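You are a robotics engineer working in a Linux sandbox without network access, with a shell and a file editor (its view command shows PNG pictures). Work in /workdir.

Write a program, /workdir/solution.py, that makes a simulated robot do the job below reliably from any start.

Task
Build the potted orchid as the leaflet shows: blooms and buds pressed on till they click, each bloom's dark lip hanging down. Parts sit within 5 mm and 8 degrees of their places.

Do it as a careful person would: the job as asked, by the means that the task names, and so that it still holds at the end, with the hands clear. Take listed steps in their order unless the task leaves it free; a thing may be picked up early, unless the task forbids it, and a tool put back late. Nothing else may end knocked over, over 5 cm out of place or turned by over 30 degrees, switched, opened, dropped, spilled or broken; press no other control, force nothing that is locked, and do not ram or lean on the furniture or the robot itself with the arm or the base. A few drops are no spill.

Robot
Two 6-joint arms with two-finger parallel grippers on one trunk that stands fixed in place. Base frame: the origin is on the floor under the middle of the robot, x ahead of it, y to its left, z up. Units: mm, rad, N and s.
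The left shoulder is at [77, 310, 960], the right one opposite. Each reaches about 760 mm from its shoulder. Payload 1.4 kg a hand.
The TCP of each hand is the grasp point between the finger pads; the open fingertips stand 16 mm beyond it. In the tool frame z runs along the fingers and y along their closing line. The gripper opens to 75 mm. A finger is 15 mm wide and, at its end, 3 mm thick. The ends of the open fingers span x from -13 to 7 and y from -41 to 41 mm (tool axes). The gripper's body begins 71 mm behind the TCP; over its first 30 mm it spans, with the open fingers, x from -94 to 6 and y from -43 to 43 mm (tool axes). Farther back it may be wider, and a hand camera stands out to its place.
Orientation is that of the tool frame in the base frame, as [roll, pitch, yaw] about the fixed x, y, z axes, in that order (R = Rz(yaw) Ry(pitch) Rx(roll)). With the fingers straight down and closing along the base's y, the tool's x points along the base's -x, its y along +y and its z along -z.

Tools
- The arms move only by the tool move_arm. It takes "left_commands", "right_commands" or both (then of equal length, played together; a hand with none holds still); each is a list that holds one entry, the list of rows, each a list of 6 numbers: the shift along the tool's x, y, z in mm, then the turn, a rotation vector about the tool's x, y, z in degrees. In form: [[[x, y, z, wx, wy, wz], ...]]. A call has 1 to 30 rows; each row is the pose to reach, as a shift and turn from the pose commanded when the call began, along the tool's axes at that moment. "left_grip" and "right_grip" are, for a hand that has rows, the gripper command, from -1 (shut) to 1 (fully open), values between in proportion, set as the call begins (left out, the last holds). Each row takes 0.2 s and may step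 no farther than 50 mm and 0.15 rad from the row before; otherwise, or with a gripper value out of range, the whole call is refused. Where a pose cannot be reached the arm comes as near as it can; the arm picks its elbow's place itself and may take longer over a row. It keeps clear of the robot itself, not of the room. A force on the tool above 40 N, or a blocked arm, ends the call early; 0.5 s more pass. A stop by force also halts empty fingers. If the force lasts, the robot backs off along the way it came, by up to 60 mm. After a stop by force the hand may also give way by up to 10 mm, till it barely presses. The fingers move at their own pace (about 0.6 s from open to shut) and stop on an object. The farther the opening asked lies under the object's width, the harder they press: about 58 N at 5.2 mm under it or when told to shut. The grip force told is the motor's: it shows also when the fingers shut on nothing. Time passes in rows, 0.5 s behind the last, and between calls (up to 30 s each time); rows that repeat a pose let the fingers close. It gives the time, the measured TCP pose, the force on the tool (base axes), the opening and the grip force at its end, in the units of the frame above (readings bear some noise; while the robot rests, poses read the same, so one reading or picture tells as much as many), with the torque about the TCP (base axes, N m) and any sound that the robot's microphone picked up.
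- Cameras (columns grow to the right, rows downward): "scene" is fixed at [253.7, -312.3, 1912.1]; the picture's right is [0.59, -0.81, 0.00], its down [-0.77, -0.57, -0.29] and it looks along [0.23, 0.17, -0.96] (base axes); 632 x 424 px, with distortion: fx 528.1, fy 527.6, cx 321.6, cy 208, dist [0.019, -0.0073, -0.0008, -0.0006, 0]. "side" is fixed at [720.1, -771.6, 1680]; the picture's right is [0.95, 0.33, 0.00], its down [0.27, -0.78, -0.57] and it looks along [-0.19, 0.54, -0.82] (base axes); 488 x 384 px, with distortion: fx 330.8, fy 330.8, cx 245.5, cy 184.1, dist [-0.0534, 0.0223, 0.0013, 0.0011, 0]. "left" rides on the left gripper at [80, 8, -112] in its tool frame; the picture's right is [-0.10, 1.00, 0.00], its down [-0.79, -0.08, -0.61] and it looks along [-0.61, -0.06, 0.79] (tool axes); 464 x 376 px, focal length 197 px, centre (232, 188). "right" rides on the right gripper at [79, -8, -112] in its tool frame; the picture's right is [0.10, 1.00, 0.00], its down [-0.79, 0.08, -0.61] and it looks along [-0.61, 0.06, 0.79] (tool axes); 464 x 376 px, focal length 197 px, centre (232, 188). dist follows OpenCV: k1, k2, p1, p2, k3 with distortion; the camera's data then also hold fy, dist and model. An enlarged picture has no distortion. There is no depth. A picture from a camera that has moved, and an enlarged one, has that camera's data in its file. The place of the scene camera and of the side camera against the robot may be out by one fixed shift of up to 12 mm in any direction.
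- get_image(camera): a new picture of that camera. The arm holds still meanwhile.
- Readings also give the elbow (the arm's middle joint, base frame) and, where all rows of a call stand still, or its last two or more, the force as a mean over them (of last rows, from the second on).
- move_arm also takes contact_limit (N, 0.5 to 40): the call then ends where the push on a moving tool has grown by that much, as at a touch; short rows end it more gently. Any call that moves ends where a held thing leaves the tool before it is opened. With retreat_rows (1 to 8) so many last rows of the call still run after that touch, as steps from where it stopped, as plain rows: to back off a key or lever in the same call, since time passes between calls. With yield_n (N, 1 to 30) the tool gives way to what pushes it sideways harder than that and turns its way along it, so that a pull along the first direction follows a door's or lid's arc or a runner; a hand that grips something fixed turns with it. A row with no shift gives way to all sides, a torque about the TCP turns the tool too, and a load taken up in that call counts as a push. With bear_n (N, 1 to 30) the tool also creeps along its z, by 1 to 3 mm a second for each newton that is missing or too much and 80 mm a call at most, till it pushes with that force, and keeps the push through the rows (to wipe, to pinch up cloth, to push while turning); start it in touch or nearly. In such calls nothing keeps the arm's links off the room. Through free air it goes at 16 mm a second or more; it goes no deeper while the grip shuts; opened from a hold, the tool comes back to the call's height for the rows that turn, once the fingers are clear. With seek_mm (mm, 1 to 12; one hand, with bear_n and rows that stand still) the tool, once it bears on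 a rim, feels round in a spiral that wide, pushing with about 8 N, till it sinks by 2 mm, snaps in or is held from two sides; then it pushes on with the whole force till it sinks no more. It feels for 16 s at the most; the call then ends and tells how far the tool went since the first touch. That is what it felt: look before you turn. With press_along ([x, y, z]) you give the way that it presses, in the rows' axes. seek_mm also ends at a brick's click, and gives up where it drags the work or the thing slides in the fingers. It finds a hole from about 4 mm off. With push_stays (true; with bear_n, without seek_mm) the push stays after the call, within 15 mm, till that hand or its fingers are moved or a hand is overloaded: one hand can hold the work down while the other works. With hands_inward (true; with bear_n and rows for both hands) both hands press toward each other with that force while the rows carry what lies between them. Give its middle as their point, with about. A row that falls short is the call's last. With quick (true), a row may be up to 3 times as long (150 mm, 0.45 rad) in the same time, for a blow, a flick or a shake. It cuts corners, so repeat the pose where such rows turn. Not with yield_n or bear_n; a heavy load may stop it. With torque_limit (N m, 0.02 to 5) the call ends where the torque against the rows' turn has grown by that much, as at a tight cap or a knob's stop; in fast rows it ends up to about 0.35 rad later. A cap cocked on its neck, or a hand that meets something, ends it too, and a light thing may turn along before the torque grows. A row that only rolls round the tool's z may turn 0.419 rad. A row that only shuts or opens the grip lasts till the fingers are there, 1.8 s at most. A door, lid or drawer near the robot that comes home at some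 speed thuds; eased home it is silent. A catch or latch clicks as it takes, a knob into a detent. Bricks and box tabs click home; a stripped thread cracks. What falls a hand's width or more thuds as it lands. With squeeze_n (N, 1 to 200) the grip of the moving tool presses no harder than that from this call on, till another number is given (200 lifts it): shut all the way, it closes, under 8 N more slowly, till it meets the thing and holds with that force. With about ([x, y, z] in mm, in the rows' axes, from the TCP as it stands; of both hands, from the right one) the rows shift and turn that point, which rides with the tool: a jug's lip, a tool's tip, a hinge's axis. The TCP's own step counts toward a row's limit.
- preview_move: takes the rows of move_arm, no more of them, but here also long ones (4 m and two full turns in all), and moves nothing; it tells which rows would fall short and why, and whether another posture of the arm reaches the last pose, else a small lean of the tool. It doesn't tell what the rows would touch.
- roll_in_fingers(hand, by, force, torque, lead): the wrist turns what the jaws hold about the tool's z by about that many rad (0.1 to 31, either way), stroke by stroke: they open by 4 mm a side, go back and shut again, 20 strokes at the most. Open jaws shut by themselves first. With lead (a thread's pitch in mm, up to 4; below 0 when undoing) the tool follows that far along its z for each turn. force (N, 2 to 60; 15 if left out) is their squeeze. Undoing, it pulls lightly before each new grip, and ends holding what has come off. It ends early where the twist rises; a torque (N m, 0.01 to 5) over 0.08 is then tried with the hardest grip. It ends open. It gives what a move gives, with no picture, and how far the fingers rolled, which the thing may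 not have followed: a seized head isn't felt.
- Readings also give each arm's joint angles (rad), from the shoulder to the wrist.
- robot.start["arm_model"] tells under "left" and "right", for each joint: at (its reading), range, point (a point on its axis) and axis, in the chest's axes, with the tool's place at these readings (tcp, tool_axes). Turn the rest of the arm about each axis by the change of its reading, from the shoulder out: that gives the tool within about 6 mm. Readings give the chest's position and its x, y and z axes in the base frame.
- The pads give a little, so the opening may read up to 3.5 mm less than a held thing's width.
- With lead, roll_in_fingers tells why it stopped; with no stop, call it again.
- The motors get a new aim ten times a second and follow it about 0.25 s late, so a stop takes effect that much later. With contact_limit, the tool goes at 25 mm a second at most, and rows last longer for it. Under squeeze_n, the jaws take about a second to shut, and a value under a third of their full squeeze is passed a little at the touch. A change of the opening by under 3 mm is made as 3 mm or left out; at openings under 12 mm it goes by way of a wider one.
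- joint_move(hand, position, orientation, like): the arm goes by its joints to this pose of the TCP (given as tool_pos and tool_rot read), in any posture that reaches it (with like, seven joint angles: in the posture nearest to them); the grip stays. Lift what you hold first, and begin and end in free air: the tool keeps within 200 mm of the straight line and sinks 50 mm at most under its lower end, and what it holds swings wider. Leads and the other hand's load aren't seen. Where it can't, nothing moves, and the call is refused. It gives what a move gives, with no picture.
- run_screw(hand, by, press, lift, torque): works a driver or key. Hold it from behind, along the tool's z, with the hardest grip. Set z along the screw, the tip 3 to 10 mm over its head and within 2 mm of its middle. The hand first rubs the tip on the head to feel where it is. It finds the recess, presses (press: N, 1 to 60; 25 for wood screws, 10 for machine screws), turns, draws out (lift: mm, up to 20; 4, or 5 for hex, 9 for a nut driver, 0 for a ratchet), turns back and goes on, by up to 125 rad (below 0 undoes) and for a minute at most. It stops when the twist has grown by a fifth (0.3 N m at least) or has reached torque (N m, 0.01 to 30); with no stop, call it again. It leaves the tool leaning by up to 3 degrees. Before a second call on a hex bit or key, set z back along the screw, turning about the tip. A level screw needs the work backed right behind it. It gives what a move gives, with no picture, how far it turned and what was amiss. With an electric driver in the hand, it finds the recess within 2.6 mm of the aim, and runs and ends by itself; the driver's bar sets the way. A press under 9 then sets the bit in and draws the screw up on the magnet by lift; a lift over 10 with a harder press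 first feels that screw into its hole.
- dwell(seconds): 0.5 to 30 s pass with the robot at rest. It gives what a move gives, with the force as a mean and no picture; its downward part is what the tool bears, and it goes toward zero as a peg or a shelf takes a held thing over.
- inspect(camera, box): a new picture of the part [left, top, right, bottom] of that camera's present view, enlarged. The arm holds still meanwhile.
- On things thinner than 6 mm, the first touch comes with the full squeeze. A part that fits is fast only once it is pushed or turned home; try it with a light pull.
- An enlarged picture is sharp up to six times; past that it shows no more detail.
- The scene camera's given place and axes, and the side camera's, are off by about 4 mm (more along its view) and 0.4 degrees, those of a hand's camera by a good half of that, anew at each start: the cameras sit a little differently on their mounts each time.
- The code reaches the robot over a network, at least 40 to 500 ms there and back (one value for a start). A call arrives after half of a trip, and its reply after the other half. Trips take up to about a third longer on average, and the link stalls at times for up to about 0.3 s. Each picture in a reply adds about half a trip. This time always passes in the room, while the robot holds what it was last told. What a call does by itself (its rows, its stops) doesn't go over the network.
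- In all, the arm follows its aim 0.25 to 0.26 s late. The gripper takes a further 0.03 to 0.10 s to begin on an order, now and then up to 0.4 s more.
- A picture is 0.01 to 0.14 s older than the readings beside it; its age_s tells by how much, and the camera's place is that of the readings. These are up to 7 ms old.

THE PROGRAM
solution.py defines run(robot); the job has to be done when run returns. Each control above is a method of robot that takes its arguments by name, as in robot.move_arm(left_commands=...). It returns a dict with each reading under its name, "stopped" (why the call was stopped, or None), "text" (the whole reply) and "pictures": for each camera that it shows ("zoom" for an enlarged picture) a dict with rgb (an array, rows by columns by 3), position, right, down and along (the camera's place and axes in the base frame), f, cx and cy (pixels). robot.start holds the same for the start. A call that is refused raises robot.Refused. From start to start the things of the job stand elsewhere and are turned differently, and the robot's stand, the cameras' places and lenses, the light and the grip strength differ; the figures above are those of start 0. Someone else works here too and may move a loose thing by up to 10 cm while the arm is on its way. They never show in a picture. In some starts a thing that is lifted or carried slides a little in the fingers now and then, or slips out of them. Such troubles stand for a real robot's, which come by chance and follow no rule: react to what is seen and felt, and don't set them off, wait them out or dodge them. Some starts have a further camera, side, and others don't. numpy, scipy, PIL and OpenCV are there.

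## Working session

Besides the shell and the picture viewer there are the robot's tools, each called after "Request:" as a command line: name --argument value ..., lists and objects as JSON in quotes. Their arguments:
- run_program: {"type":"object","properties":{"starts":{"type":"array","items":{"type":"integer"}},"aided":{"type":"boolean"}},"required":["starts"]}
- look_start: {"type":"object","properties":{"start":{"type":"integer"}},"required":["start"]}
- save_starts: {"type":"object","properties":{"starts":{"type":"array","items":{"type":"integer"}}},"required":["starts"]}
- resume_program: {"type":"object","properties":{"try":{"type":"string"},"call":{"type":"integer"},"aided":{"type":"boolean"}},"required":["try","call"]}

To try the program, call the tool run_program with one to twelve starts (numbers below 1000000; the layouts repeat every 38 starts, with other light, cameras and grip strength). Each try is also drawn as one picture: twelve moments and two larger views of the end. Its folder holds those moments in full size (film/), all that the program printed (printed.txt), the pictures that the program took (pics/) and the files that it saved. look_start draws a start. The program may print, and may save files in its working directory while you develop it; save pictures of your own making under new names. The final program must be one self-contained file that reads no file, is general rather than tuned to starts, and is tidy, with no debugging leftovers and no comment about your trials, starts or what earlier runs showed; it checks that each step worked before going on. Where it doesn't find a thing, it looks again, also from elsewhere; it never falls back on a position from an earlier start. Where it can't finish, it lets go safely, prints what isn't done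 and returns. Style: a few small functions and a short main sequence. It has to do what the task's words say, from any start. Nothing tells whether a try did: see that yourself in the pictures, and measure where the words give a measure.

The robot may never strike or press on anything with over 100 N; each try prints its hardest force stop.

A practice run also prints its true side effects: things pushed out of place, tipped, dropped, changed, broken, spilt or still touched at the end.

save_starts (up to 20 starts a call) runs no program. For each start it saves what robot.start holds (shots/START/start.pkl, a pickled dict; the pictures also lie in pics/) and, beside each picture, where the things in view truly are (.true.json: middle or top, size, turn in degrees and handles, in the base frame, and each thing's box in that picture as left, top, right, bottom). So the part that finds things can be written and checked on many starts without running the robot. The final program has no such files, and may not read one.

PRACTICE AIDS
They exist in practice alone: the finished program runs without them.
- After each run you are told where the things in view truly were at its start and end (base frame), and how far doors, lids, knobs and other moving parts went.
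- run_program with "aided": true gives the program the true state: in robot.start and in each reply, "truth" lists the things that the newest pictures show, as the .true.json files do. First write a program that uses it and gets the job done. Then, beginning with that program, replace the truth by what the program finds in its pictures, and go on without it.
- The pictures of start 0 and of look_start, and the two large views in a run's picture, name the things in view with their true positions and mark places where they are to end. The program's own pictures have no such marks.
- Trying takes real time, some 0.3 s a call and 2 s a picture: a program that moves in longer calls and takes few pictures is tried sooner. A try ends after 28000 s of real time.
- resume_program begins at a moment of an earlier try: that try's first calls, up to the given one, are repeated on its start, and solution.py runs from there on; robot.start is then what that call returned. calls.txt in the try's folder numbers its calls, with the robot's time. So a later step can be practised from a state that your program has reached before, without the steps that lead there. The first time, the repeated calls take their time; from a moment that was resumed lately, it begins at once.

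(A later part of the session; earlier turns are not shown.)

View /tmp/m.png

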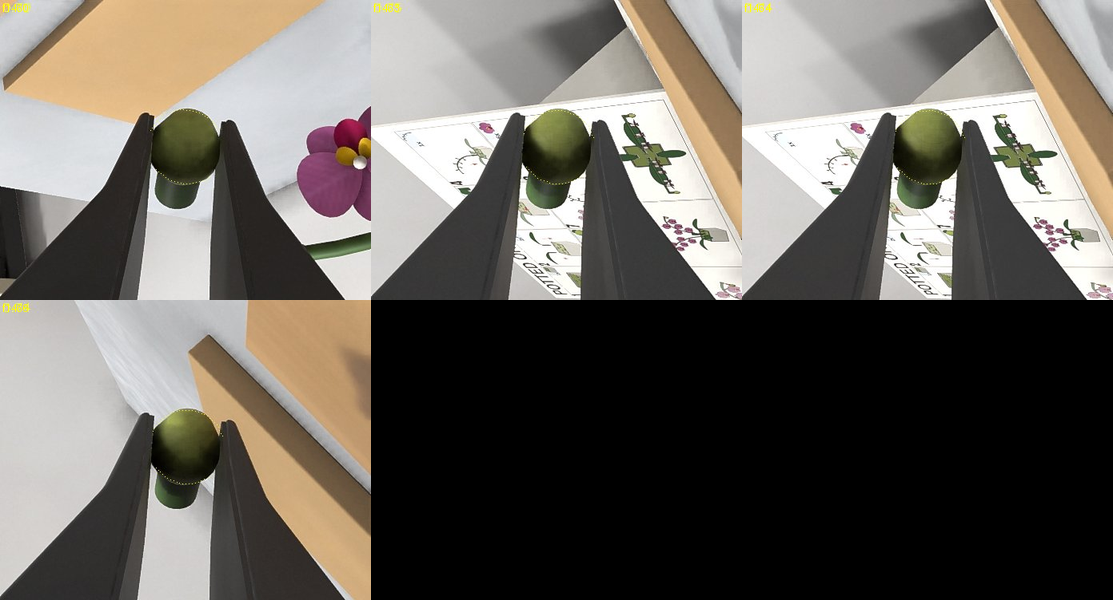

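```bash
cd /workdir; sed -n '/^def leeway/,$p' dev/src/c_vision.py | sed -n '10,$p'; sed -n '/^def blobs/,$p' dev/src/d_find.py | head -120; grep -n "^class Model" -A22 dev/src/b_models.py
```

```text
    """The pose whose silhouette matches best among those shifted across the line of sight and turned about it."""
    middle = apply(T, model.middle)
    sight, scale = unit(middle - view.camera[:3, 3]), view.scale(middle)
    k = min(1.0, 1.2 / scale)
    pad = int(reach_mm * scale * k) + 2

    def small(image):
        return cv2.resize(image.astype(np.float32), None, fx=k, fy=k, interpolation=cv2.INTER_AREA)

    seen = {c: cv2.copyMakeBorder(small(np.where(view.depth < view.distance(middle), 0, view.colour(c) - 0.3)), pad, pad, pad, pad, cv2.BORDER_CONSTANT, value=0)
            for c in model.colours}
    far = np.hypot(*np.mgrid[-pad:pad + 1, -pad:pad + 1]) / pad
    best = (-np.inf, T)
    for degrees in twists:
        U = shift(*middle) @ turn(sight, degrees) @ shift(*-middle) @ T
        total = 0
        for c in model.colours:
            mask = small(view.paint(model, U, c))
            ring = cv2.dilate(mask, np.ones((5, 5), np.uint8)) - mask
            total = total + cv2.matchTemplate(seen[c], mask - 0.5 * ring, cv2.TM_CCORR) / np.sqrt(mask.sum() + 20)
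        total = total * (1 - 0.2 * far ** 2)
        row, col = np.unravel_index(np.argmax(total), total.shape)
        if total[row, col] > best[0]:
            ray = view.ray(view.project(middle) + (np.array([col, row]) - pad) / k)
            eye, swing = view.camera[:3, 3], np.cross(sight, ray)
            best = (total[row, col], shift(*eye) @ untwist(np.r_[0, 0, 0, swing]) @ shift(*-eye) @ U)
    return best[1]


def sighted_shift(view, parts, reach=20):
    """How far to the right and down (mm) some (model, pose) pairs about a view's focus are seen from where they should be."""
    radius = min(view.shape[1] / 2 / view.scale(view.focus), 90)
    seen, stencil = view.crop(view.focus, radius, 1.3), view.crop(view.focus, radius + reach, 1.3)
    pieces = [(apply(T, model.vertices[piece]), colour) for model, T in parts for piece, colour in model.pieces]
    names, labels = [None, *COLOURS], np.zeros(stencil.shape, np.uint8)
    for points, colour in sorted(pieces, key=lambda piece: -view.distance(piece[0]).mean()):
        if view.distance(points).min() > 30:
            pixels = np.round(np.clip(stencil.project(points), -4000, 4000) * 16).astype(np.int32)
            cv2.fillConvexPoly(labels, cv2.convexHull(pixels), names.index(colour) if colour in names else 0, shift=4)
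    blind, places = grow(seen.hidden.astype(np.uint8), 3) > 0, np.indices(np.subtract(stencil.shape, seen.shape) + 1)[::-1].T
    shifts, score = (stencil.project(view.focus) - seen.project(view.focus) - places) / stencil.scale(view.focus), 10.0
    for i in np.unique(labels[labels > 0]):
        edges = np.where(blind, 0, seen.colour(names[i]) - cv2.GaussianBlur(seen.colour(names[i]), (0, 0), 4))
        score += cv2.matchTemplate((labels == i).astype(np.float32), edges, cv2.TM_CCORR).T
    return shifts.reshape(-1, 2)[np.argmax(score * (1 - 0.3 * np.sum(shifts ** 2, 2) / reach ** 2))]
def blobs(view, colour, table):
    """Where on the table a colour is seen: area, middle and radius of each patch (mm), largest first."""
    mask = ((view.colour(colour) > 0.4) & ~view.hidden).astype(np.uint8)
    _, _, stats, centres = cv2.connectedComponentsWithStats(cv2.morphologyEx(mask, cv2.MORPH_CLOSE, np.ones((3, 3))))
    found = []
    for (x, y, w, h, area), centre in zip(stats[1:], centres[1:]):
        if area > 15 and view.ray(centre)[2] < -0.2:
            point = view.at_height((x + w / 2, y + h / 2), TABLE + (SOIL if colour == "soil" else 15))
            if inside(table, point) > (25 if colour == "wood" else -20):
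                found.append((area / view.scale(point) ** 2, point, max(w, h) / 2 / view.scale(point)))
    return sorted(found, key=lambda blob: -blob[0])


def recognise(view, kinds, point, reach, things):
    """The thing of these kinds that lies near a point, and how well it matches (0 to 1)."""
    ranked, options = guesses(view, kinds, point, reach), []
    for score, kind, T in ranked[:3]:
        if score > max(0.7 * ranked[0][0], 0):
            model, T = MODELS[kind], along_sight(view, kind, T, things)
            part = view.crop(apply(T, model.middle), model.radius + 15, 1 if kind in FIXTURES else 3)
            tilt = 5 if kind in RESTS and kind not in STEMS else 0.1
            prior = leeway(T, (8, 8, tilt / 2), (tilt, tilt, 10), model.middle)
            found, = fit([Estimate(model, T, prior, [part])], (8, 6, 4, 3, 3))
            odd = 0.85 if found.T[2, 2] < -0.5 else 1
            options.append((odd * (found.share + 0.2) * (1 + score / ranked[0][0]) / 2.4, Thing(kind, found.T)))
    return max(options, key=lambda option: option[0], default=(0, None))


def find_colour(view, colour, things, table):
    """Add the things of one colour that a view shows and that are still missing; they are then left out of the view."""
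    tried = []
    while len(tried) < 8:
        kinds = [k for k, n in COUNTS.items() if MODELS[k].colours[0] == colour and sum(t.kind == k for t in things) < n]
        fresh = [(point, radius) for area, point, radius in blobs(view, colour, table)
                 if area > SEARCH[colour][0] and all(np.linalg.norm(point - p) > 3 for p in tried)]
        if not fresh or not kinds:
            return
        point, radius = fresh[0]
        size = max(MODELS[k].radius for k in kinds)
        match, thing = recognise(view, kinds, point, np.clip(max(radius - 0.4 * size, size - radius), 10, 250), things)
        if match > (0.47 if colour == "wood" else 0.55):
            things.append(thing)
            view.hide(thing.model, thing.T, 1.5 * view.scale(point))
        else:
            tried.append(point)


def find_things(view, things, table):
    """Add what is missing from a list of things."""
    bare = view.copy()
    for thing in things:
        for part in [bare] if thing.kind in FIXTURES else [bare, view]:
            part.hide(thing.model, thing.T, (15 if thing.kind == "leaflet" or thing.parent else 3) * view.scale(thing.middle))
    bare.depth[grow(np.uint8(view.colour("leaf") + view.colour("petal") > 0.4), 2) > 0] = 0
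    for colour in SEARCH:
        find_colour(bare if colour == "wood" else view, colour, things, table)


def inside(table, points):
    """How far points lie inside the table's edges."""
    return np.minimum(points[..., :2] - table[0], table[1] - points[..., :2]).min(-1)


def find_table(view):
    """The table's corners (least and greatest x and y): a light top of known size that stands square to the robot."""
    xs, ys = np.arange(150.0, 800, 2), np.arange(-760.0, 760, 2)
    pixels = view.project(box(xs, ys, [TABLE])).reshape(len(xs), len(ys), 2)
    grey = np.ma.masked_invalid(np.log(sample(cv2.GaussianBlur(view.rgb.mean(2), (0, 0), 1.5), pixels, np.nan) + 0.05))
    rise = np.ma.median((grey[4:] - grey[:-4])[:150, 150:-150], axis=1).filled(0)
    row = np.flatnonzero(rise >= min(0.3, 0.8 * rise.max()))[-1] + 1
    across = np.abs(np.ma.median((grey[:, 4:] - grey[:, :-4])[row + 10:], axis=0).filled(0))
    across = cv2.blur(across[None], (7, 1))[0]
    column = (across[:-TABLE_SIZE[1] // 2] + across[TABLE_SIZE[1] // 2:]).argmax() + 2
    return np.array([xs[row], ys[column]]) + [(0, 0), TABLE_SIZE]


def find_leaflet(view):
    """The leaflet's pose, by its fine print on a light ground."""
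    part = view.crop(np.array([800, 0, 850.0]), 520, 0.9)
    grey = part.rgb.mean(2)
    paper = cv2.morphologyEx(grey, cv2.MORPH_CLOSE, np.ones((7, 7)))
    plain = np.ptp(part.rgb, axis=2) < 0.25 * paper
    ink = ((paper - grey > 0.1 * paper) & (paper > 0.7) & plain & ~part.hidden).astype(np.float32)
    printed = cv2.morphologyEx(ink, cv2.MORPH_CLOSE, np.ones((45, 45)))
    evidence = cv2.GaussianBlur(np.where(part.hidden, 0, 2 * printed - 0.6).astype(np.float32), (0, 0), 4)
    face = np.array([(0.504 * h, y, 0.864 * h) for h in np.linspace(14, 283, 11) for y in np.linspace(-196, 196, 15)])
    best = np.array([780, 0, 0.0])
    for spans in ((240, 260, 48), (30, 36, 8), (8, 8, 2)):
        trials = best + box(*[np.linspace(-s, s, 15) for s in spans])
        turned = face[:, 0] + 1j * face[:, 1]
        flat = turned * np.exp(1j * np.radians(trials[:, 2:])) + trials[:, :1] + 1j * trials[:, 1:2]
        points = np.stack([flat.real, flat.imag, TABLE + face[:, 2] + 0 * flat.real], -1)
        best = trials[sample(evidence, part.project(points.reshape(-1, 3)).reshape(len(trials), -1, 2)).sum(1).argmax()]
    return Thing("leaflet", shift(best[0], best[1], TABLE) @ turn(Z, best[2]))
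23:class Model:
24-    """A rigid thing as convex pieces, each of one colour; those of other colours than COLOURS aren't looked for."""
25-
26-    def __init__(self, pieces, covers=({}, {})):
27-        self.vertices = np.concatenate([np.asarray(v, float) for v, _ in pieces])
28-        ends = np.cumsum([len(v) for v, _ in pieces])
29-        self.pieces = [(np.arange(e - len(v), e), colour) for e, (v, colour) in zip(ends, pieces)]
30-        self.colours = list(dict.fromkeys(colour for _, colour in pieces if colour in COLOURS))
31-        self.covers = covers  # which colours hide which, seen from the side of +z and from that of -z
32-        self.middle = (self.vertices.min(0) + self.vertices.max(0)) / 2
33-        self.radius = np.linalg.norm(self.vertices - self.middle, axis=1).max()
34-        self.skins, self.spacing = {}, 12 if self.radius > 200 else 1.5 if self.radius < 30 else 2.5
35-
36-    def skin(self, spacing):
37-        """Points on the surface, about that far apart."""
38-        if spacing not in self.skins:
39-            points = []
40-            for piece, _ in self.pieces:
41-                corners = self.vertices[piece][ConvexHull(self.vertices[piece], qhull_options="QJ").simplices]
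42-                n = int(np.linalg.norm(corners - np.roll(corners, 1, 1), axis=2).max() / spacing * 1.5) + 1
43-                shares = np.array([(i, j, n - i - j) for i in range(n + 1) for j in range(n + 1 - i)]) / n
44-                points.append((shares @ corners).reshape(-1, 3))
45-            points = np.concatenate(points)
```

```bash
cd /workdir; wc dev/src/*; cat dev/build.sh; cat dev/ed.py; ls runs | tail -12
```

```text
   149    712   5533 dev/src/a_geom.py
   184   1580  10207 dev/src/b_models.py
   317   2038  17007 dev/src/c_vision.py
   221   1548  11649 dev/src/d_find.py
   244   1578  12112 dev/src/e_arm.py
   148   1025   7706 dev/src/f_space.py
   249   1548  13271 dev/src/g_cell.py
   486   4097  29415 dev/src/h_plan.py
   244   1827  13470 dev/src/i_look.py
   496   3169  23937 dev/src/j_hand.py
    94    407   3443 dev/src/k_main.py
  2832  19529 147750 total
#!/bin/bash
cd /workdir; cat dev/src/*.py > solution.py
if [ -n "$1" ]; then cat dev/debug.py >> solution.py; for f in "$@"; do cat dev/$f.py >> solution.py; done; fi
python -m py_compile solution.py
"""sub(file, old, new): exact unique replacement in dev/src"""
import glob
def sub(f,old,new):
    p=glob.glob('/workdir/dev/src/%s_*.py'%f)[0] if len(f)==1 else f
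    s=open(p).read(); assert s.count(old)==1,(p,s.count(old),old[:60]); open(p,'w').write(s.replace(old,new))
def redef(f,name,new):
    """replace a top-level def/class, or a method (name with 4 leading blanks)"""
    import re
    p=glob.glob('/workdir/dev/src/%s_*.py'%f)[0]; s=open(p).read(); ind=name[:len(name)-len(name.lstrip())]
    m=re.search(r'^%s(def|class) %s\b.*?(?=^\n*%s|\Z)'%(ind,name.strip(),r'\n(?=\S)' if not ind else r'\n(?= {0,4}\S)'),s,re.S|re.M); assert m,name
    if new: s=s[:m.start()]+new.strip('\n')+'\n'+s[m.end():]
    else: s=s[:m.start()]+s[m.end():].lstrip('\n')
    open(p,'w').write(s)
046_start25
046_start26
046_start27
046_start28
047_start28
047_start63
047_start64
047_start65
048_start29
048_start30
048_start31
048_start32
```

```bash
cd /workdir; cat dev/src/h_plan.py
```

```text
# ---------------------------------------------------------------- where the parts belong

class Seat:
    """A part's pose in the part that takes it. It goes in by depth against that part's z; the hand may leave it short by slack."""

    def __init__(self, kind, base, T, depth, slack):
        self.kind, self.base, self.T, self.depth, self.slack = kind, base, T, depth, slack
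        self.variants = np.array([T @ turn(Z, roll) for roll in range(0, 360, 20 if kind == "bud" else 360)])

    def offset(self, thing, base):
        """How far a thing is out of this seat: across (mm), along (mm) and in angle (degrees)."""
        T = inv(base.T) @ thing.T
        miss = T[:3, 3] - self.T[:3, 3]
        return np.hypot(*miss[:2]), miss[2], angle(T[:3, 2], Z) if self.kind == "bud" else gap(T, self.T)[1]


def leaflet_steps():
    """The seats in the leaflet's order: long leaves, short leaves, then each spike with its blooms and its bud."""
    seats = [Seat(kind, "pot", turn(Z, heading) @ shift(out, 0, SOIL - LEAF_DEPTH), LEAF_DEPTH, 2)
             for kind, heading, out in (("long leaf", 90, 34), ("long leaf", -90, 34), ("short leaf", 0, 28), ("short leaf", 180, 28))]
    for spike, y in ("tall spike", 14), ("short spike", -14):
        seats.append(Seat(spike, "pot", frame(-X, -Y, (0, y, SOIL - SPIKE_DEPTH)), SPIKE_DEPTH, 2))
        seats += [Seat("bloom" if root else "bud", spike, shift(x, y, COLLAR), PEG_TIP - COLLAR, 4.2) for x, y, root in PEGS[spike]]
    return seats


LEAF_DEPTH, SPIKE_DEPTH = 22.0, 35.0
SEATS = leaflet_steps()


def finished_plant(T):
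    """The pot at T and all parts as they will sit in it."""
    parts = [Thing("pot", T)]
    for seat in SEATS:
        parts.append(Thing(seat.kind, seat.T, next(part for part in parts if part.kind == seat.base)))
    return parts


# ---------------------------------------------------------------- choosing grasps and places

BACK_OFF = 40.0  # mm from which the fingers come straight to a grasp
LIFT = 35.0 * Z
HOVER = 20.0  # mm short of its hole at which a part is first looked at
PINCH_ROOM = 18.0  # mm by which the fingers open wider than what they pinch
SLANTED = 2.0  # the cost from which a pinch is so slanted that no plan counts on it
WEAK = 2.6  # the cost from which a grasp will do for carrying, but not for pushing a part home
DIRECT, RELAYED = "direct", "relayed"
DETOUR = 1.6  # the cost of laying a thing down on its way
AWKWARD = 5.0  # the cost from which two hands are too cramped to work at one peg
EDGE_ROOM = 60.0  # mm kept between the table's edge and a thing that is laid down
POT_ROOM = 14.0  # mm kept free beside the pot's way
SHOVE = 40.0  # mm by which the pot may push the rack ahead of it, on a table that stands far off


def grip_sites(kind):
    """Where the fingers can hold a thing: middle, closing direction, width, and how much less it is liked."""
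    if kind == "bloom":
        return [((0, 0, 13.5), (np.cos(a), np.sin(a), 0), 44.5, 0) for a in np.radians(range(0, 180, 10))]
    if kind == "bud":
        rolled = [(np.sin(a), np.cos(a), 0) for a in np.radians([0, 15, -15, 30, -30])]
        return ([((0, 0, z), y, width, cost + abs(y[0])) for y in rolled for z, width, cost in ((17, 15.4, 0), (7, 10, 0.3))]
                + [((0, 0, 13.5), Z, 27, WEAK + 1)])
    if "leaf" in kind:
        rib, normal, half = BLADES[kind]
        return ([((x, 0, z), Y, 14, -x / 8) for x in (0, -2, -3.5) for z in (33, 30, 27)] + [((0, 0, z), X, 5, 0.3) for z in (31, 28)]
                + [((-2, 0, 33), (-0.4 * roll, 1, roll), 14 + 11 * abs(roll), WEAK + abs(roll)) for roll in (0.25, -0.25, 0.45, -0.45)]
                + [(rib[i], Y + normal[i] * roll, 2 * half[i], WEAK + 5 * abs(roll)) for i, roll in ((5, 0), (6, 0), (7, 0), (6, 0.2), (6, -0.2))]
                + [(rib[i] + Y * side * (half[i] - 8), normal[i], 6, WEAK + i / 20) for i in (3, 5, 7) for side in (1, -1)])
    stem, sites = STEMS[kind], [((0, 39, 0), X, 10, 0.5)]
    for i in range(8, 130, 8):
        across = np.cross(unit(stem[i + 1] - stem[i - 1]), Z)
        sites += [(stem[i], across * np.cos(a) + Z * np.sin(a), 6, abs(i - 45) / 60 + abs(a)) for a in np.radians([0, 20, -20, 40, -40])]
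    return sites + [((x, y, 2), (np.cos(a), np.sin(a), 0), 9.5, np.hypot(x, y) / 150 if np.hypot(x, y) < 170 else WEAK)
                    for x, y, _ in PEGS[kind] for a in np.radians(range(0, 180, 15))]


def far_grasps(kind):
    """Tool poses, widths and costs that hold a bloom short of its middle, for one that lies at the end of an arm's reach."""
    return [(turn(Z, heading) @ shift(-short, 0, 13.5) @ turn(Y, 180 - tilt) @ shift(-1.5, 0, -11.5), 44.5 - short / 3, WEAK + short / 4)
            for heading in range(0, 360, 8) for tilt in (51, 54, 57) for short in (2, 6, 10) if kind == "bloom"]


def between_pads(points, spare=1.5):
    """The opening at which the fingers meet some points (tool frame), if they come a little off."""
    x, y, z = points.T
    low, high, inner = (np.interp(spare - z, -FINGER[:, 0], FINGER[:, i]) for i in (1, 2, 3))
    return 2 * (np.abs(y) - inner)[(z < FINGER[0, 0] + spare) & (x > low - spare) & (x < high + spare)].max(initial=0)


class Grasps:
    """Tool poses in a thing's frame that hold it, with the fingers' width, their opening before and after, and a cost."""

    def __init__(self, kind):
        rows = [(frame(y, X if abs(y[0]) < 0.9 else Z, c) @ turn(Z, a) @ turn(X, flip) @ shift(-1.5, 0, -depth), w, cost + (depth - 7) / 15)
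                for c, y, w, cost in grip_sites(kind) for a in range(0, 360, 6) for flip in (90, -90) for depth in (11.5, 7, 9.5)[:2 + (kind == "bud")]]
        T, width, cost = (np.array(v) for v in zip(*rows, *far_grasps(kind)))
        tree, keep = cKDTree(MODELS[kind].skin(1.2)), np.flatnonzero((np.abs(T[:, 2, 2]) > 0.45) | (kind not in STEMS))
        for back, wider, least in (0, 1, -0.6), (0, 15, 2.5), (12, 15, 2.5), (25, 15, 2.5):
            parts = np.array_split(keep, len(keep) // 1000 + 1)
            keep = np.concatenate([k[gap_to(tree, carry(T[k] @ shift(z=-back), hand_balls(width[k] + wider)), 3).min(1) > least] for k in parts])
        if "leaf" in kind:
            on_blade = np.array([between_pads(apply(inv(T[k]), tree.data)) - width[k] if cost[k] < WEAK else 0 for k in keep])
            cost[keep] += np.maximum(on_blade - 0.8, 0) / 2.5
            keep = keep[on_blade < 3.5]
        self.T, self.width, self.cost = T[keep], width[keep], cost[keep]
        self.opening, self.release = self.width + 15, np.maximum(self.width + 9, 14)
        if kind == "bloom":
            self.cost += np.arccos(-self.T[:, 2, 2].clip(-1, 1))
        if kind == "bud":
            self.cost += np.maximum(-self.T[:, 2, 2] - 0.5, 0)

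    def likeness(self, k):
        """For each grasp, how like one of them it is (0 to 1)."""
        return np.maximum(1 - np.linalg.norm((self.T - self.T[k]) * [1, 1, 1, 0.04], axis=(1, 2)), 0)


grasps_of = functools.lru_cache(None)(Grasps)


class Station:
    """Poses, any of which will do, at which a hand takes or leaves a thing; the way out from there, and the obstacles.

    pinches tells for each arm how its partner could pinch the thing home meanwhile: costs and the room that the partner takes.
    """

    def __init__(self, poses, away, space, firm=False, pinches=None):
        self.poses, self.away, self.space, self.firm, self.pinches = np.reshape(poses, (-1, 4, 4)), away, space, firm, pinches
        self.known = {}

    def crowding(self, arm, poses, openings):
        """For tool poses there: a cost for lack of room, infinite where the hand can't come and go."""
        keys = [(arm, T.tobytes(), opening) for T, opening in zip(poses, openings)]
        new = [i for i, key in enumerate(keys) if key not in self.known]
        if new:
            self.known.update(zip([keys[i] for i in new], self.measure(arm, poses[new], openings[new])))
        return np.array([self.known[key] for key in keys])

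    def measure(self, arm, poses, openings):
        cost = self.partnering(arm, poses, openings) if self.pinches else np.zeros(len(poses))
        left = np.flatnonzero(np.isfinite(cost))
        for out, back, least in (0, 0, -2.6), (0, BACK_OFF, 4), (1, 0, 2), (0, 4, 0), (0, 18, 1.5), (0.5, 0, 1):
            if len(left) and (self.away.any() or not out):
                room = self.space.room(arm, shift(*out * self.away) @ poses[left] @ shift(z=-back), openings[left], enough=least + 4)
                cost[left] += np.where(room > least, (least + 4 - room) / 8, np.inf)
                left = left[room > least]
        for pivot in (-12, -7, 7, 12) if self.firm and len(left) else ():
            room = self.space.room(arm, poses[left] @ pivoted(Y, pivot), openings[left], enough=0)
            cost[left] += np.clip(-1 - room, 0, 4) * 20 / pivot ** 2
        return cost + self.firm * np.maximum(TABLE + 110 - (poses @ arm.mount)[:, 2, 3], 0) / 60

    def partnering(self, arm, poses, openings):
        balls, cost = arm.balls(arm.kin.inverse(poses)[0], openings - 10), np.full(len(poses), np.inf)
        for effort, partner in self.pinches[arm]:
            left = np.flatnonzero(cost > effort / 3)
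            left = left[partner.clearance(balls[left, :2 * len(FINGER_BALLS):3], 2, False) > 1.5]
            room = partner.clearance(balls[left], 6, False)
            cost[left] = np.minimum(cost[left], np.where(room > 1.5, effort / 3 + (6 - room) / 8, np.inf))
        return cost


def swept(cell, arm, P, opening):
    """An arm that comes straight to a tool pose, as an obstacle."""
    qs = arm.joints(P @ np.array([shift(z=-back) for back in (0, BACK_OFF / 2, BACK_OFF)]))
    return Space(cell.table, [], np.concatenate(arm.balls(qs, opening)), berth=0)


def seat_station(cell, seat, plant):
    """Where a hand leaves a part in its seat, on a plant built so far; on a peg, if it can be, with room for the other hand to pinch."""
    base, short, space, pinches = next(part for part in plant if part.kind == seat.base), seat.slack / 2, Space(cell.table, plant), {}
    if seat.base != "pot":
        poses, cost = clear_pinches(cell.table, seat.kind, base.T @ seat.T, plant)
        for arm in cell.arms:
            costs = rank_pinches(arm, seat.kind, poses, cost, space, 100)
            pinches[cell.other(arm)] = [(costs[k], swept(cell, arm, poses[k], pinch_opening(seat.kind))) for k in some_of(costs / 2, 20, cell.rng)]
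    for partners in pinches, None:
        station = Station(base.T @ shift(z=short) @ seat.variants, base.T[:3, 2] * (seat.depth - short + HOVER), space, True, partners)
        if not partners or easiest(cell.arms, seat.kind, goal=station) < AWKWARD:
            return station


def strain(arm, poses):
    """For tool poses: a cost for being near the end of the arm's reach, infinite beyond, or near where it had a setback."""
    qs, margin = arm.kin.inverse(poses)
    cost = 6 * np.maximum(0.3 - margin, 0) + sum(1.5 * np.maximum(1 - travel(qs, q) / 300, 0) for q in arm.setbacks)
    return np.where(margin > 0.05, cost, np.inf).reshape(poses.shape[:-2])


def rank(arm, cost, stops, wanted=1):
    """Costs of options that each take the hand to some stops (station, tool poses, openings), the cheapest few at least."""
    cost = cost + sum(strain(arm, poses) for _, poses, _ in stops)
    order, total = np.argsort(cost, kind="stable")[:np.isfinite(cost).sum()], np.full(len(cost), np.inf)
    for i in range(0, len(order), 100):
        part = order[i:i + 100]
        if (total < cost[part[0]] + 0.4).sum() >= wanted:
            break
        total[part] = cost[part]
        for station, poses, openings in stops:
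            part = part[np.isfinite(total[part])]
            total[part] += station.crowding(arm, poses[part], np.broadcast_to(openings, len(cost))[part])
    return total


def rank_grasps(arm, kind, start=None, goal=None, wanted=1):
    """For each grasp, the cost of taking a thing at one station and of leaving it at another; either may be left out."""
    grasps, n = grasps_of(kind), len(goal.poses) if goal else 1
    k = np.tile(np.arange(len(grasps.T)), n)
    stops = [(goal, (goal.poses[:, None] @ grasps.T).reshape(-1, 4, 4), grasps.release[k])] if goal else []
    stops += [(start, start.poses @ grasps.T[k], grasps.opening[k])] if start else []
    cost = np.where((grasps.cost >= WEAK) & bool(goal and goal.firm), np.inf, grasps.cost)
    cost += sum(0.8 * grasps.likeness(i) for tried, i in arm.tried if tried == kind)
    return rank(arm, cost[k], stops, wanted).reshape(n, -1).min(0)


def cheapest(arms, costs):
    """Cost, arm and number of the best option, given a function that tells an arm's costs."""
    options = [(np.r_[costs(arm), np.inf], arm) for arm in arms]
    return min(((cost.min(), arm, cost.argmin()) for cost, arm in options), key=lambda option: option[0])


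def easiest(arms, kind, start=None, goal=None):
    return min(rank_grasps(arm, kind, start, goal).min() for arm in arms)


def some_of(costs, n, rng):
    """The numbers of up to n finite costs, mostly of the cheapest."""
    return np.argsort(costs + rng.exponential(0.7, len(costs)))[:min(n, np.isfinite(costs).sum())]


def beside_hand(cell, kind, local, width, costs):
    """The costs of grasps, with more for coming near a hand that holds the thing at local, and then opens and draws back."""
    grasps, k, total = grasps_of(kind), some_of(costs, 250, cell.rng), np.full(len(costs), np.inf)
    giver = carry(np.array([shift(z=-back) for back in (0, 0, 15, 30)]), hand_balls(width + np.array([0, 15, 15, 15])))
    space = Space(cell.table, [], giver.reshape(-1, 4), berth=0)
    total[k] = costs[k] + 1 + (local @ grasps.T[k])[:, 2, 2]
    for back in 0, 20, 40:
        k = k[np.isfinite(total[k])]
        room = space.clearance(carry(local @ grasps.T[k] @ shift(z=-back), hand_balls(grasps.opening[k])), 12, False)
        total[k] += np.where(room > 3, (12 - room) / 12, np.inf)
    return total


def rank_relays(cell, arm, kind, start, goal):
    """For some grasps, the cost of taking a thing at one station and of handing it over for the other hand to leave at another."""
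    grasps, first = grasps_of(kind), rank_grasps(arm, kind, start, wanted=400)
    second, total = rank_grasps(cell.other(arm), kind, goal=goal, wanted=100), np.full(len(first), np.inf)
    for k in some_of(first / 3, 30, cell.rng):
        total[k] = first[k] / 2 + beside_hand(cell, kind, inv(grasps.T[k]), grasps.width[k], second).min()
    return total


def best_grasp(cell, thing, goal, arms=None, relayed=False):
    start, ranking = Station(thing.T, LIFT * thing.loose, cell.space(without=[thing])), functools.partial(rank_relays, cell) if relayed else rank_grasps
    return cheapest(arms or cell.arms, lambda arm: ranking(arm, thing.kind, start, goal))


def find_meeting(cell, giver, goal):
    """A tool pose in mid-air at which the other hand can take over what a hand holds, and its grasp, which suits a goal."""
    thing, taker, space, grasps = giver.held, cell.other(giver), cell.space(), grasps_of(giver.held.kind)
    costs = beside_hand(cell, thing.kind, thing.local, giver.width, rank_grasps(taker, thing.kind, goal=goal, wanted=300))
    ks, poses = some_of(2 * costs, 25, cell.rng), np.tile(np.eye(4), (12000, 1, 1))
    poses[:, :3, :3] = Rotation.random(len(poses), cell.rng).as_matrix()
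    poses[:, :3, 3] = cell.rng.uniform((cell.table[0, 0] + 80, -300, TABLE + 80), (600, 300, TABLE + 400), (len(poses), 3))
    poses = poses[np.isfinite(strain(giver, poses))]
    cost = costs[ks] + (strain(giver, poses) + poses[:, 2, 3] / 300)[:, None] + strain(taker, poses[:, None] @ thing.local @ grasps.T[ks])
    best = np.argsort(cost.min(1, initial=np.inf))[:400]
    for i in best[space.room(giver, poses[best], giver.width, giver.load, 25) >= 25]:
        if np.isfinite(cost[i]).any():
            k, backs = ks[cost[i].argmin()], np.array([shift(z=-back) for back in (0, 40, 80)])
            coming, giving = poses[i] @ thing.local @ grasps.T[k] @ backs, Space(cell.table, [], giver.balls(giver.joints(poses[i]))[0], berth=0)
            if min(space.room(giver, poses[i] @ backs, giver.width).min(), space.room(taker, coming, grasps.opening[k]).min(),
                   4 * giving.room(taker, coming, grasps.opening[k]).min()) > 11:
                return poses[i], k
    raise Trouble(f"the hands can't pass a {thing.kind} on")


def resting_places(cell, thing, up, shunned=np.zeros((0, 3))):
    """Poses in which a thing could be laid down that way up, clear of all else and of some shunned points; not on a board's edge."""
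    flat = ("leaflet", "pad") if thing.kind in STEMS else ("leaflet", "pad", "board")
    tree = cKDTree(np.concatenate([t.skin for t in cell.things if t is not thing and t.kind not in flat] + [shunned])[:, :2])
    paper = cKDTree(cell.all("leaflet")[0].skin)
    rng, low, high = cell.rng, cell.table[0] + EDGE_ROOM, (700, cell.table[1, 1] - EDGE_ROOM)
    poses = np.array([shift(*rng.uniform(low, high), 0) @ level(up, rng.uniform(0, 360)) @ shift(*-thing.model.middle) for _ in range(8000)])
    points = apply(poses, thing.model.skin(9))
    points[..., 2] += TABLE - points[..., 2].min()
    free, feet = inside(cell.table, points).min(1) > EDGE_ROOM, points[:, points[0, :, 2] < TABLE + 10]
    if thing.kind not in STEMS:
        free &= (ground(cell.things, feet, 7) == ground(cell.things, feet, -7)).all(1)
    free[free] = tree.query(points[free][..., :2], distance_upper_bound=20)[0].min(1) > 18
    free[free] = paper.query(points[free], distance_upper_bound=50)[0].min(1) > 45
    return np.array([settle(thing.kind, T, cell.things) for T in poses[free][:2500]]).reshape(-1, 4, 4)


def handiness(places, kind, costs, rng):
    """For resting poses of one tilt: how well some arms get there with the grasps that have a finite cost for them (0: not at all)."""
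    grasps, total = grasps_of(kind), np.zeros(len(places))
    for arm in costs if len(places) else ():
        which = np.flatnonzero(np.isfinite(costs[arm]))
        balls = carry(places[0] @ grasps.T[which], hand_balls(grasps.opening[which]))
        which = which[(balls[..., 2] - balls[..., 3]).min(1, initial=FAR) > apply(places[0], MODELS[kind].vertices)[:, 2].min() - 2]
        if len(which):
            which = which[some_of(costs[arm][which], 70, rng)]
            total += np.exp(-costs[arm][which] - 2 * strain(arm, places[:, None] @ grasps.T[which])).sum(1)
    return total


def find_stopover(cell, thing, goal, shunned=np.zeros((0, 3)), future=()):
    """A station to lay a thing down at, and the cost of going on to a goal by way of it. future: parts to come.

    If there is none to go on from, it is one where the thing is easy to take: for an arm that suits the goal or, if that arm
    is no use where it lies now, for the other one, which can hand it over; or else for any.
    """
    kind, now, later = thing.kind, cell.space(without=[thing]), cell.space(without=[thing], more=future)
    start, places = Station(thing.T, LIFT, now), {}
    onward, anyhow = {arm: rank_grasps(arm, kind, goal=goal, wanted=300) for arm in cell.arms}, dict.fromkeys(cell.arms, grasps_of(kind).cost)
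    suited = [arm for arm in cell.arms if np.isfinite(onward[arm]).any()]
    relayed = kind not in FLOWERS and not future and any(easiest([arm], kind, start) < np.inf for arm in suited)
    nearer = {cell.other(arm) if relayed else arm: anyhow[arm] for arm in suited}
    for aim, takers in (goal, onward), (None, nearer), (None, anyhow):
        for up in dict.fromkeys([tuple(LAID[kind]), tuple(min(RESTS[kind], key=lambda up: angle(up, thing.T[2, :3])))]):
            if up not in places:
                poses = resting_places(cell, thing, up, np.concatenate([shunned] + [part.skin for part in future]))
                places[up] = poses, handiness(poses, kind, {arm: rank_grasps(arm, kind, start, wanted=300) for arm in cell.arms}, cell.rng)
            poses, there = places[up]
            score, options = np.minimum(there, 0.3) * np.sqrt(handiness(poses, kind, takers, cell.rng)), []
            for T in poses[some_of(np.where(score > 0, -4 * np.log(score + 1e-30), np.inf), 30, cell.rng)]:
                if len(options) < 4:
                    stopover = Station(T, LIFT, now)
                    cost = easiest(takers, kind, Station(T, LIFT, later), aim) + easiest(cell.arms, kind, start, stopover) / 2
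                    options += [(cost + max(1 - inside(cell.table, T[:3, 3]) / 130, 0), stopover)] if cost < np.inf else []
            if options:
                cost, stopover = min(options, key=lambda option: option[0])
                return cost if aim else 20.0 if takers is nearer else 40.0, stopover
    return np.inf, None


def choose_way(cell, things, goal, detour):
    """One of some things, rather a left one, and its way to a goal: direct, relayed by the other hand, or over a stopover."""
    def best():
        return min(options, key=lambda option: option[0] - option[1].middle[1] / 300)

    kind, options = things[0].kind, [(best_grasp(cell, thing, goal)[0], thing, DIRECT) for thing in things]
    fair = easiest(cell.arms, kind, goal=goal) + detour + 0.5
    if best()[0] > fair:
        options += [(best_grasp(cell, thing, goal, relayed=True)[0], thing, RELAYED) for thing in things if kind not in FLOWERS]
    for thing in sorted(things, key=lambda thing: best_grasp(cell, thing, None)[0] - thing.middle[1] / 300)[:3] if best()[0] > fair else ():
        cost, stopover = find_stopover(cell, thing, goal)
        options.insert(0, (cost + detour, thing, stopover))
        if best()[0] < fair + 2:
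            break
    if best()[0] >= 20:
        options += [(best_grasp(cell, thing, goal, relayed=True)[0], thing, RELAYED) for thing in things if kind in FLOWERS]
    return best()[1:]


def hook_poses(cell, thing):
    """Poses of a leaf with its tang just behind a thing and its blade over it, pointing about toward the nearer arm."""
    over = frame(Z, cell.nearer(thing.middle).kin.points[0] - thing.middle, (*thing.middle[:2], thing.skin[:, 2].min() + 4))
    return np.array([over @ turn(Z, aside) @ shift(-thing.model.radius - 6) for aside in (0, 15, -15, 30, -30)])


def longest_stroke(cell, arm, hooks):
    """The ends of the longest way that a held leaf can be drawn along its blade, from one of some poses."""
    strokes, space = hooks[:, None] @ np.array([shift(x) for x in range(0, 81, 10)]), cell.space()
    lengths = [np.r_[space.room(arm, stroke @ inv(arm.held.local), arm.width) > 2, False].argmin() for stroke in strokes]
    if max(lengths) < 3:
        raise Trouble("there is no room to rake")
    return strokes[np.argmax(lengths), [0, max(lengths) - 1]]


def find_spare_place(cell, arm):
    """A resting pose for what a hand holds, however it holds it; failing that, any pose on the table that the hand gets to."""
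    thing, space, options = arm.held, cell.space(), []
    anyhow = [-(turn(Y, -tilt) @ thing.local)[2, :3] for tilt in (10, 30)]
    for up, unsteady in [(up, 0) for up in RESTS[thing.kind]] + [(up, 20) for up in anyhow]:
        places = resting_places(cell, thing, up)
        poses = shift(z=LIFT[2]) @ places @ inv(thing.local)
        room = space.room(arm, poses, arm.width + 20, enough=LIFT[2])
        cost = strain(arm, poses) - room / 8 + angle(up, LAID[thing.kind]) / 30 + np.maximum(places[:, 0, 3] - 550, 0) / 100
        cost += unsteady - np.minimum(inside(cell.table, places[:, :3, 3]), 120) / 60
        options += [(c, T) for c, T in zip(cost[room > 5], places[room > 5])]
    if not options:
        raise Trouble(f"there is no room to lay down a {thing.kind}")
    return min(options, key=lambda option: option[0])[1]


@functools.lru_cache(None)
def pinch_poses(kind):
    """Tool poses, in the frame of a bloom or bud on its peg, with a finger before it and one behind the peg; their costs and span."""
    top, rows = MODELS[kind].vertices[:, 2].max() + 2, []
    for heading, tilt, roll, flip in itertools.product(range(0, 360, 5), (0, 7, 14, -7, 21), (0, -7, 7, -14, 14), (0, 180)):
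        T = shift(z=top / 2 - 3.5) @ turn(Z, heading) @ turn(X, 90 + tilt) @ turn(Z, roll) @ shift(z=tilt / 20 - 11) @ turn(Z, flip)
        slanted = abs(tilt - 7) > 7 or abs(roll) > 7
        rows.append((T @ shift(0.8 if abs(roll) > 7 else -1.5), abs(tilt) / 12 + abs(roll) / 10 + SLANTED * slanted))
    return *(np.array(v) for v in zip(*rows)), top + 7


def pinch_opening(kind):
    return pinch_poses(kind)[2] + PINCH_ROOM


def clear_pinches(table, kind, T, rest, most=SLANTED):
    """The pinches of a part seated at T that keep the hand off the rest of the plant, and their costs, which stay under most."""
    poses, cost, span = pinch_poses(kind)
    poses, space = T @ poses, Space(table, rest)
    keep = np.flatnonzero((poses[:, 2, 2] < 0.2) & (cost < most))
    for wider, back, least in (3, 0, -1), (PINCH_ROOM, 0, 1.5), (PINCH_ROOM, 16, 1.5), (PINCH_ROOM, 32, 2):
        keep = keep[space.clearance(carry(poses[keep] @ shift(z=-back), hand_balls(span + wider)), 3, False) > least] if len(keep) else keep
    return poses[keep], cost[keep]


def rank_pinches(arm, kind, poses, cost, space, wanted=1):
    return rank(arm, cost, [(Station(poses, 0 * Z, space), poses, pinch_opening(kind))], wanted)


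def pot_path(start, end):
    """Poses on the pot's way to its place; the last stretch goes straight toward the robot."""
    before = shift(np.clip(start[0, 3] - end[0, 3], 0, 25)) @ end
    legs = [(A, B, int(max(np.array(gap(A, B)) / (5, 3))) + 1) for A, B in ((start, before), (before, end))]
    return np.array([between(A, B, (i + 1) / n) for A, B, n in legs for i in range(n)])


def pot_track(start, end):
    """Points that the pot's sides sweep over on its way."""
    sides = [apply(turn(Z, a), box([50.5], np.linspace(-50.5, 50.5, 15), [0])) for a in range(0, 360, 90)]
    return apply(pot_path(start, end), np.concatenate(sides)).reshape(-1, 3)


def in_track(thing, track):
    return cKDTree(track[:, :2]).query(apply(thing.T, thing.model.skin(5))[:, :2], distance_upper_bound=POT_ROOM)[0].min() < POT_ROOM


def clear_grasps(table, kind, T, rest):
    """The firm grasps of a part seated at T that keep the hand off the rest of the plant, and their costs."""
    grasps, space = grasps_of(kind), Space(table, rest)
    room = [space.clearance(carry(T @ grasps.T @ shift(z=-back), hand_balls(grasps.release)), 5, False) for back in (0, BACK_OFF)]
    keep = (np.min(room, 0) > 1) & (grasps.cost < WEAK)
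    return T @ grasps.T[keep], grasps.cost[keep]


def unpaired(cell, T):
    """For the pot at T, a cost for the outermost pegs, at which one hand has to hold the bud while the other pinches it."""
    plant, cost = finished_plant(T), 0
    for i, seat in enumerate(SEATS):
        if seat.kind == "bud":
            station = seat_station(cell, seat, plant[:i + 1])
            cost += np.interp(easiest(cell.arms, "bud", goal=station), (1, AWKWARD), (0, 0.1)) if station.pinches else 0.15
    return cost


def choose_pot_place(cell):
    """Where the pot can be dragged to so that the arms reach every leaf and pinch every peg, with few things in the way."""
    plant, fixtures = finished_plant(shift(z=TABLE)), [t for t in cell.things if t.kind in FIXTURES]
    needs = [(clear_pinches if part.kind in FLOWERS else clear_grasps)(cell.table, part.kind, part.T, plant[:i])
             for i, part in enumerate(plant) if i and part.kind not in STEMS]
    near = [t for t in cell.things if t.loose and np.linalg.norm(t.middle - cell.pot.middle) < 400 + t.model.radius]
    shoved = [Thing(t.kind, shift(-SHOVE * (t.kind == "rack")) @ t.T) for t in fixtures]

    def blocked(start, end, by=fixtures):
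        return (ground(by, pot_track(start, end), 5) > TABLE).any()

    def margin(arm, poses):
        return np.minimum(arm.kin.inverse(poses)[1], arm.kin.inverse(poses @ shift(z=-BACK_OFF))[1] + 0.03)

    def merit(T):
        if blocked(cell.pot.T, T, shoved):
            return -9
        y, off_centre, track = T[1, 3], abs(T[1, 0] - np.sin(np.arctan2(T[1, 3], T[0, 3]))), pot_track(cell.pot.T, T)
        reach = min(max((margin(arm, shift(4, 0, -TABLE) @ T @ turn(Z, off) @ poses) - 0.03 * cost).max() for arm in cell.arms)
                    for poses, cost in needs for off in (-2.5, 2.5))
        effort = sum(0.02 + 0.04 * (t.kind in STEMS) for t in near if in_track(t, track)) + abs(y - cell.pot.T[1, 3]) / 8e3 + off_centre / 4
        effort += 0.12 * blocked(cell.pot.T, T) + np.interp(y, (-75, -30, 0), (0, 0.05, 0.15))
        return np.interp(reach, (-1, 0.1, 0.18), (-4, 0.1, 0.18)) - effort

    places, checked = [], []
    for y, yaw in itertools.product(range(-185, 126, 10), range(-20, 6, 5)):
        row = (shift(x, y, TABLE) @ turn(Z, yaw) for x in max(cell.table[0, 0] + 172, 430) + np.arange(0, 80, 4))
        for T in itertools.islice((T for T in row if not blocked(T, T)), 1):
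            places += [shift(x) @ T for x in (-SHOVE, 0, 20, 40) if x >= 0 or T[0, 3] > 500]
    for value, T in sorted(((merit(T), T) for T in places), key=lambda option: -option[0]):
        if len(checked) > 11 or any(best > value - 0.01 for best, _ in checked):
            break
        if not any(np.less(gap(T, U), (15, 3)).all() for _, U in checked):
            checked.append((value - unpaired(cell, T), T))
    return max(checked, key=lambda option: option[0])[1]
```

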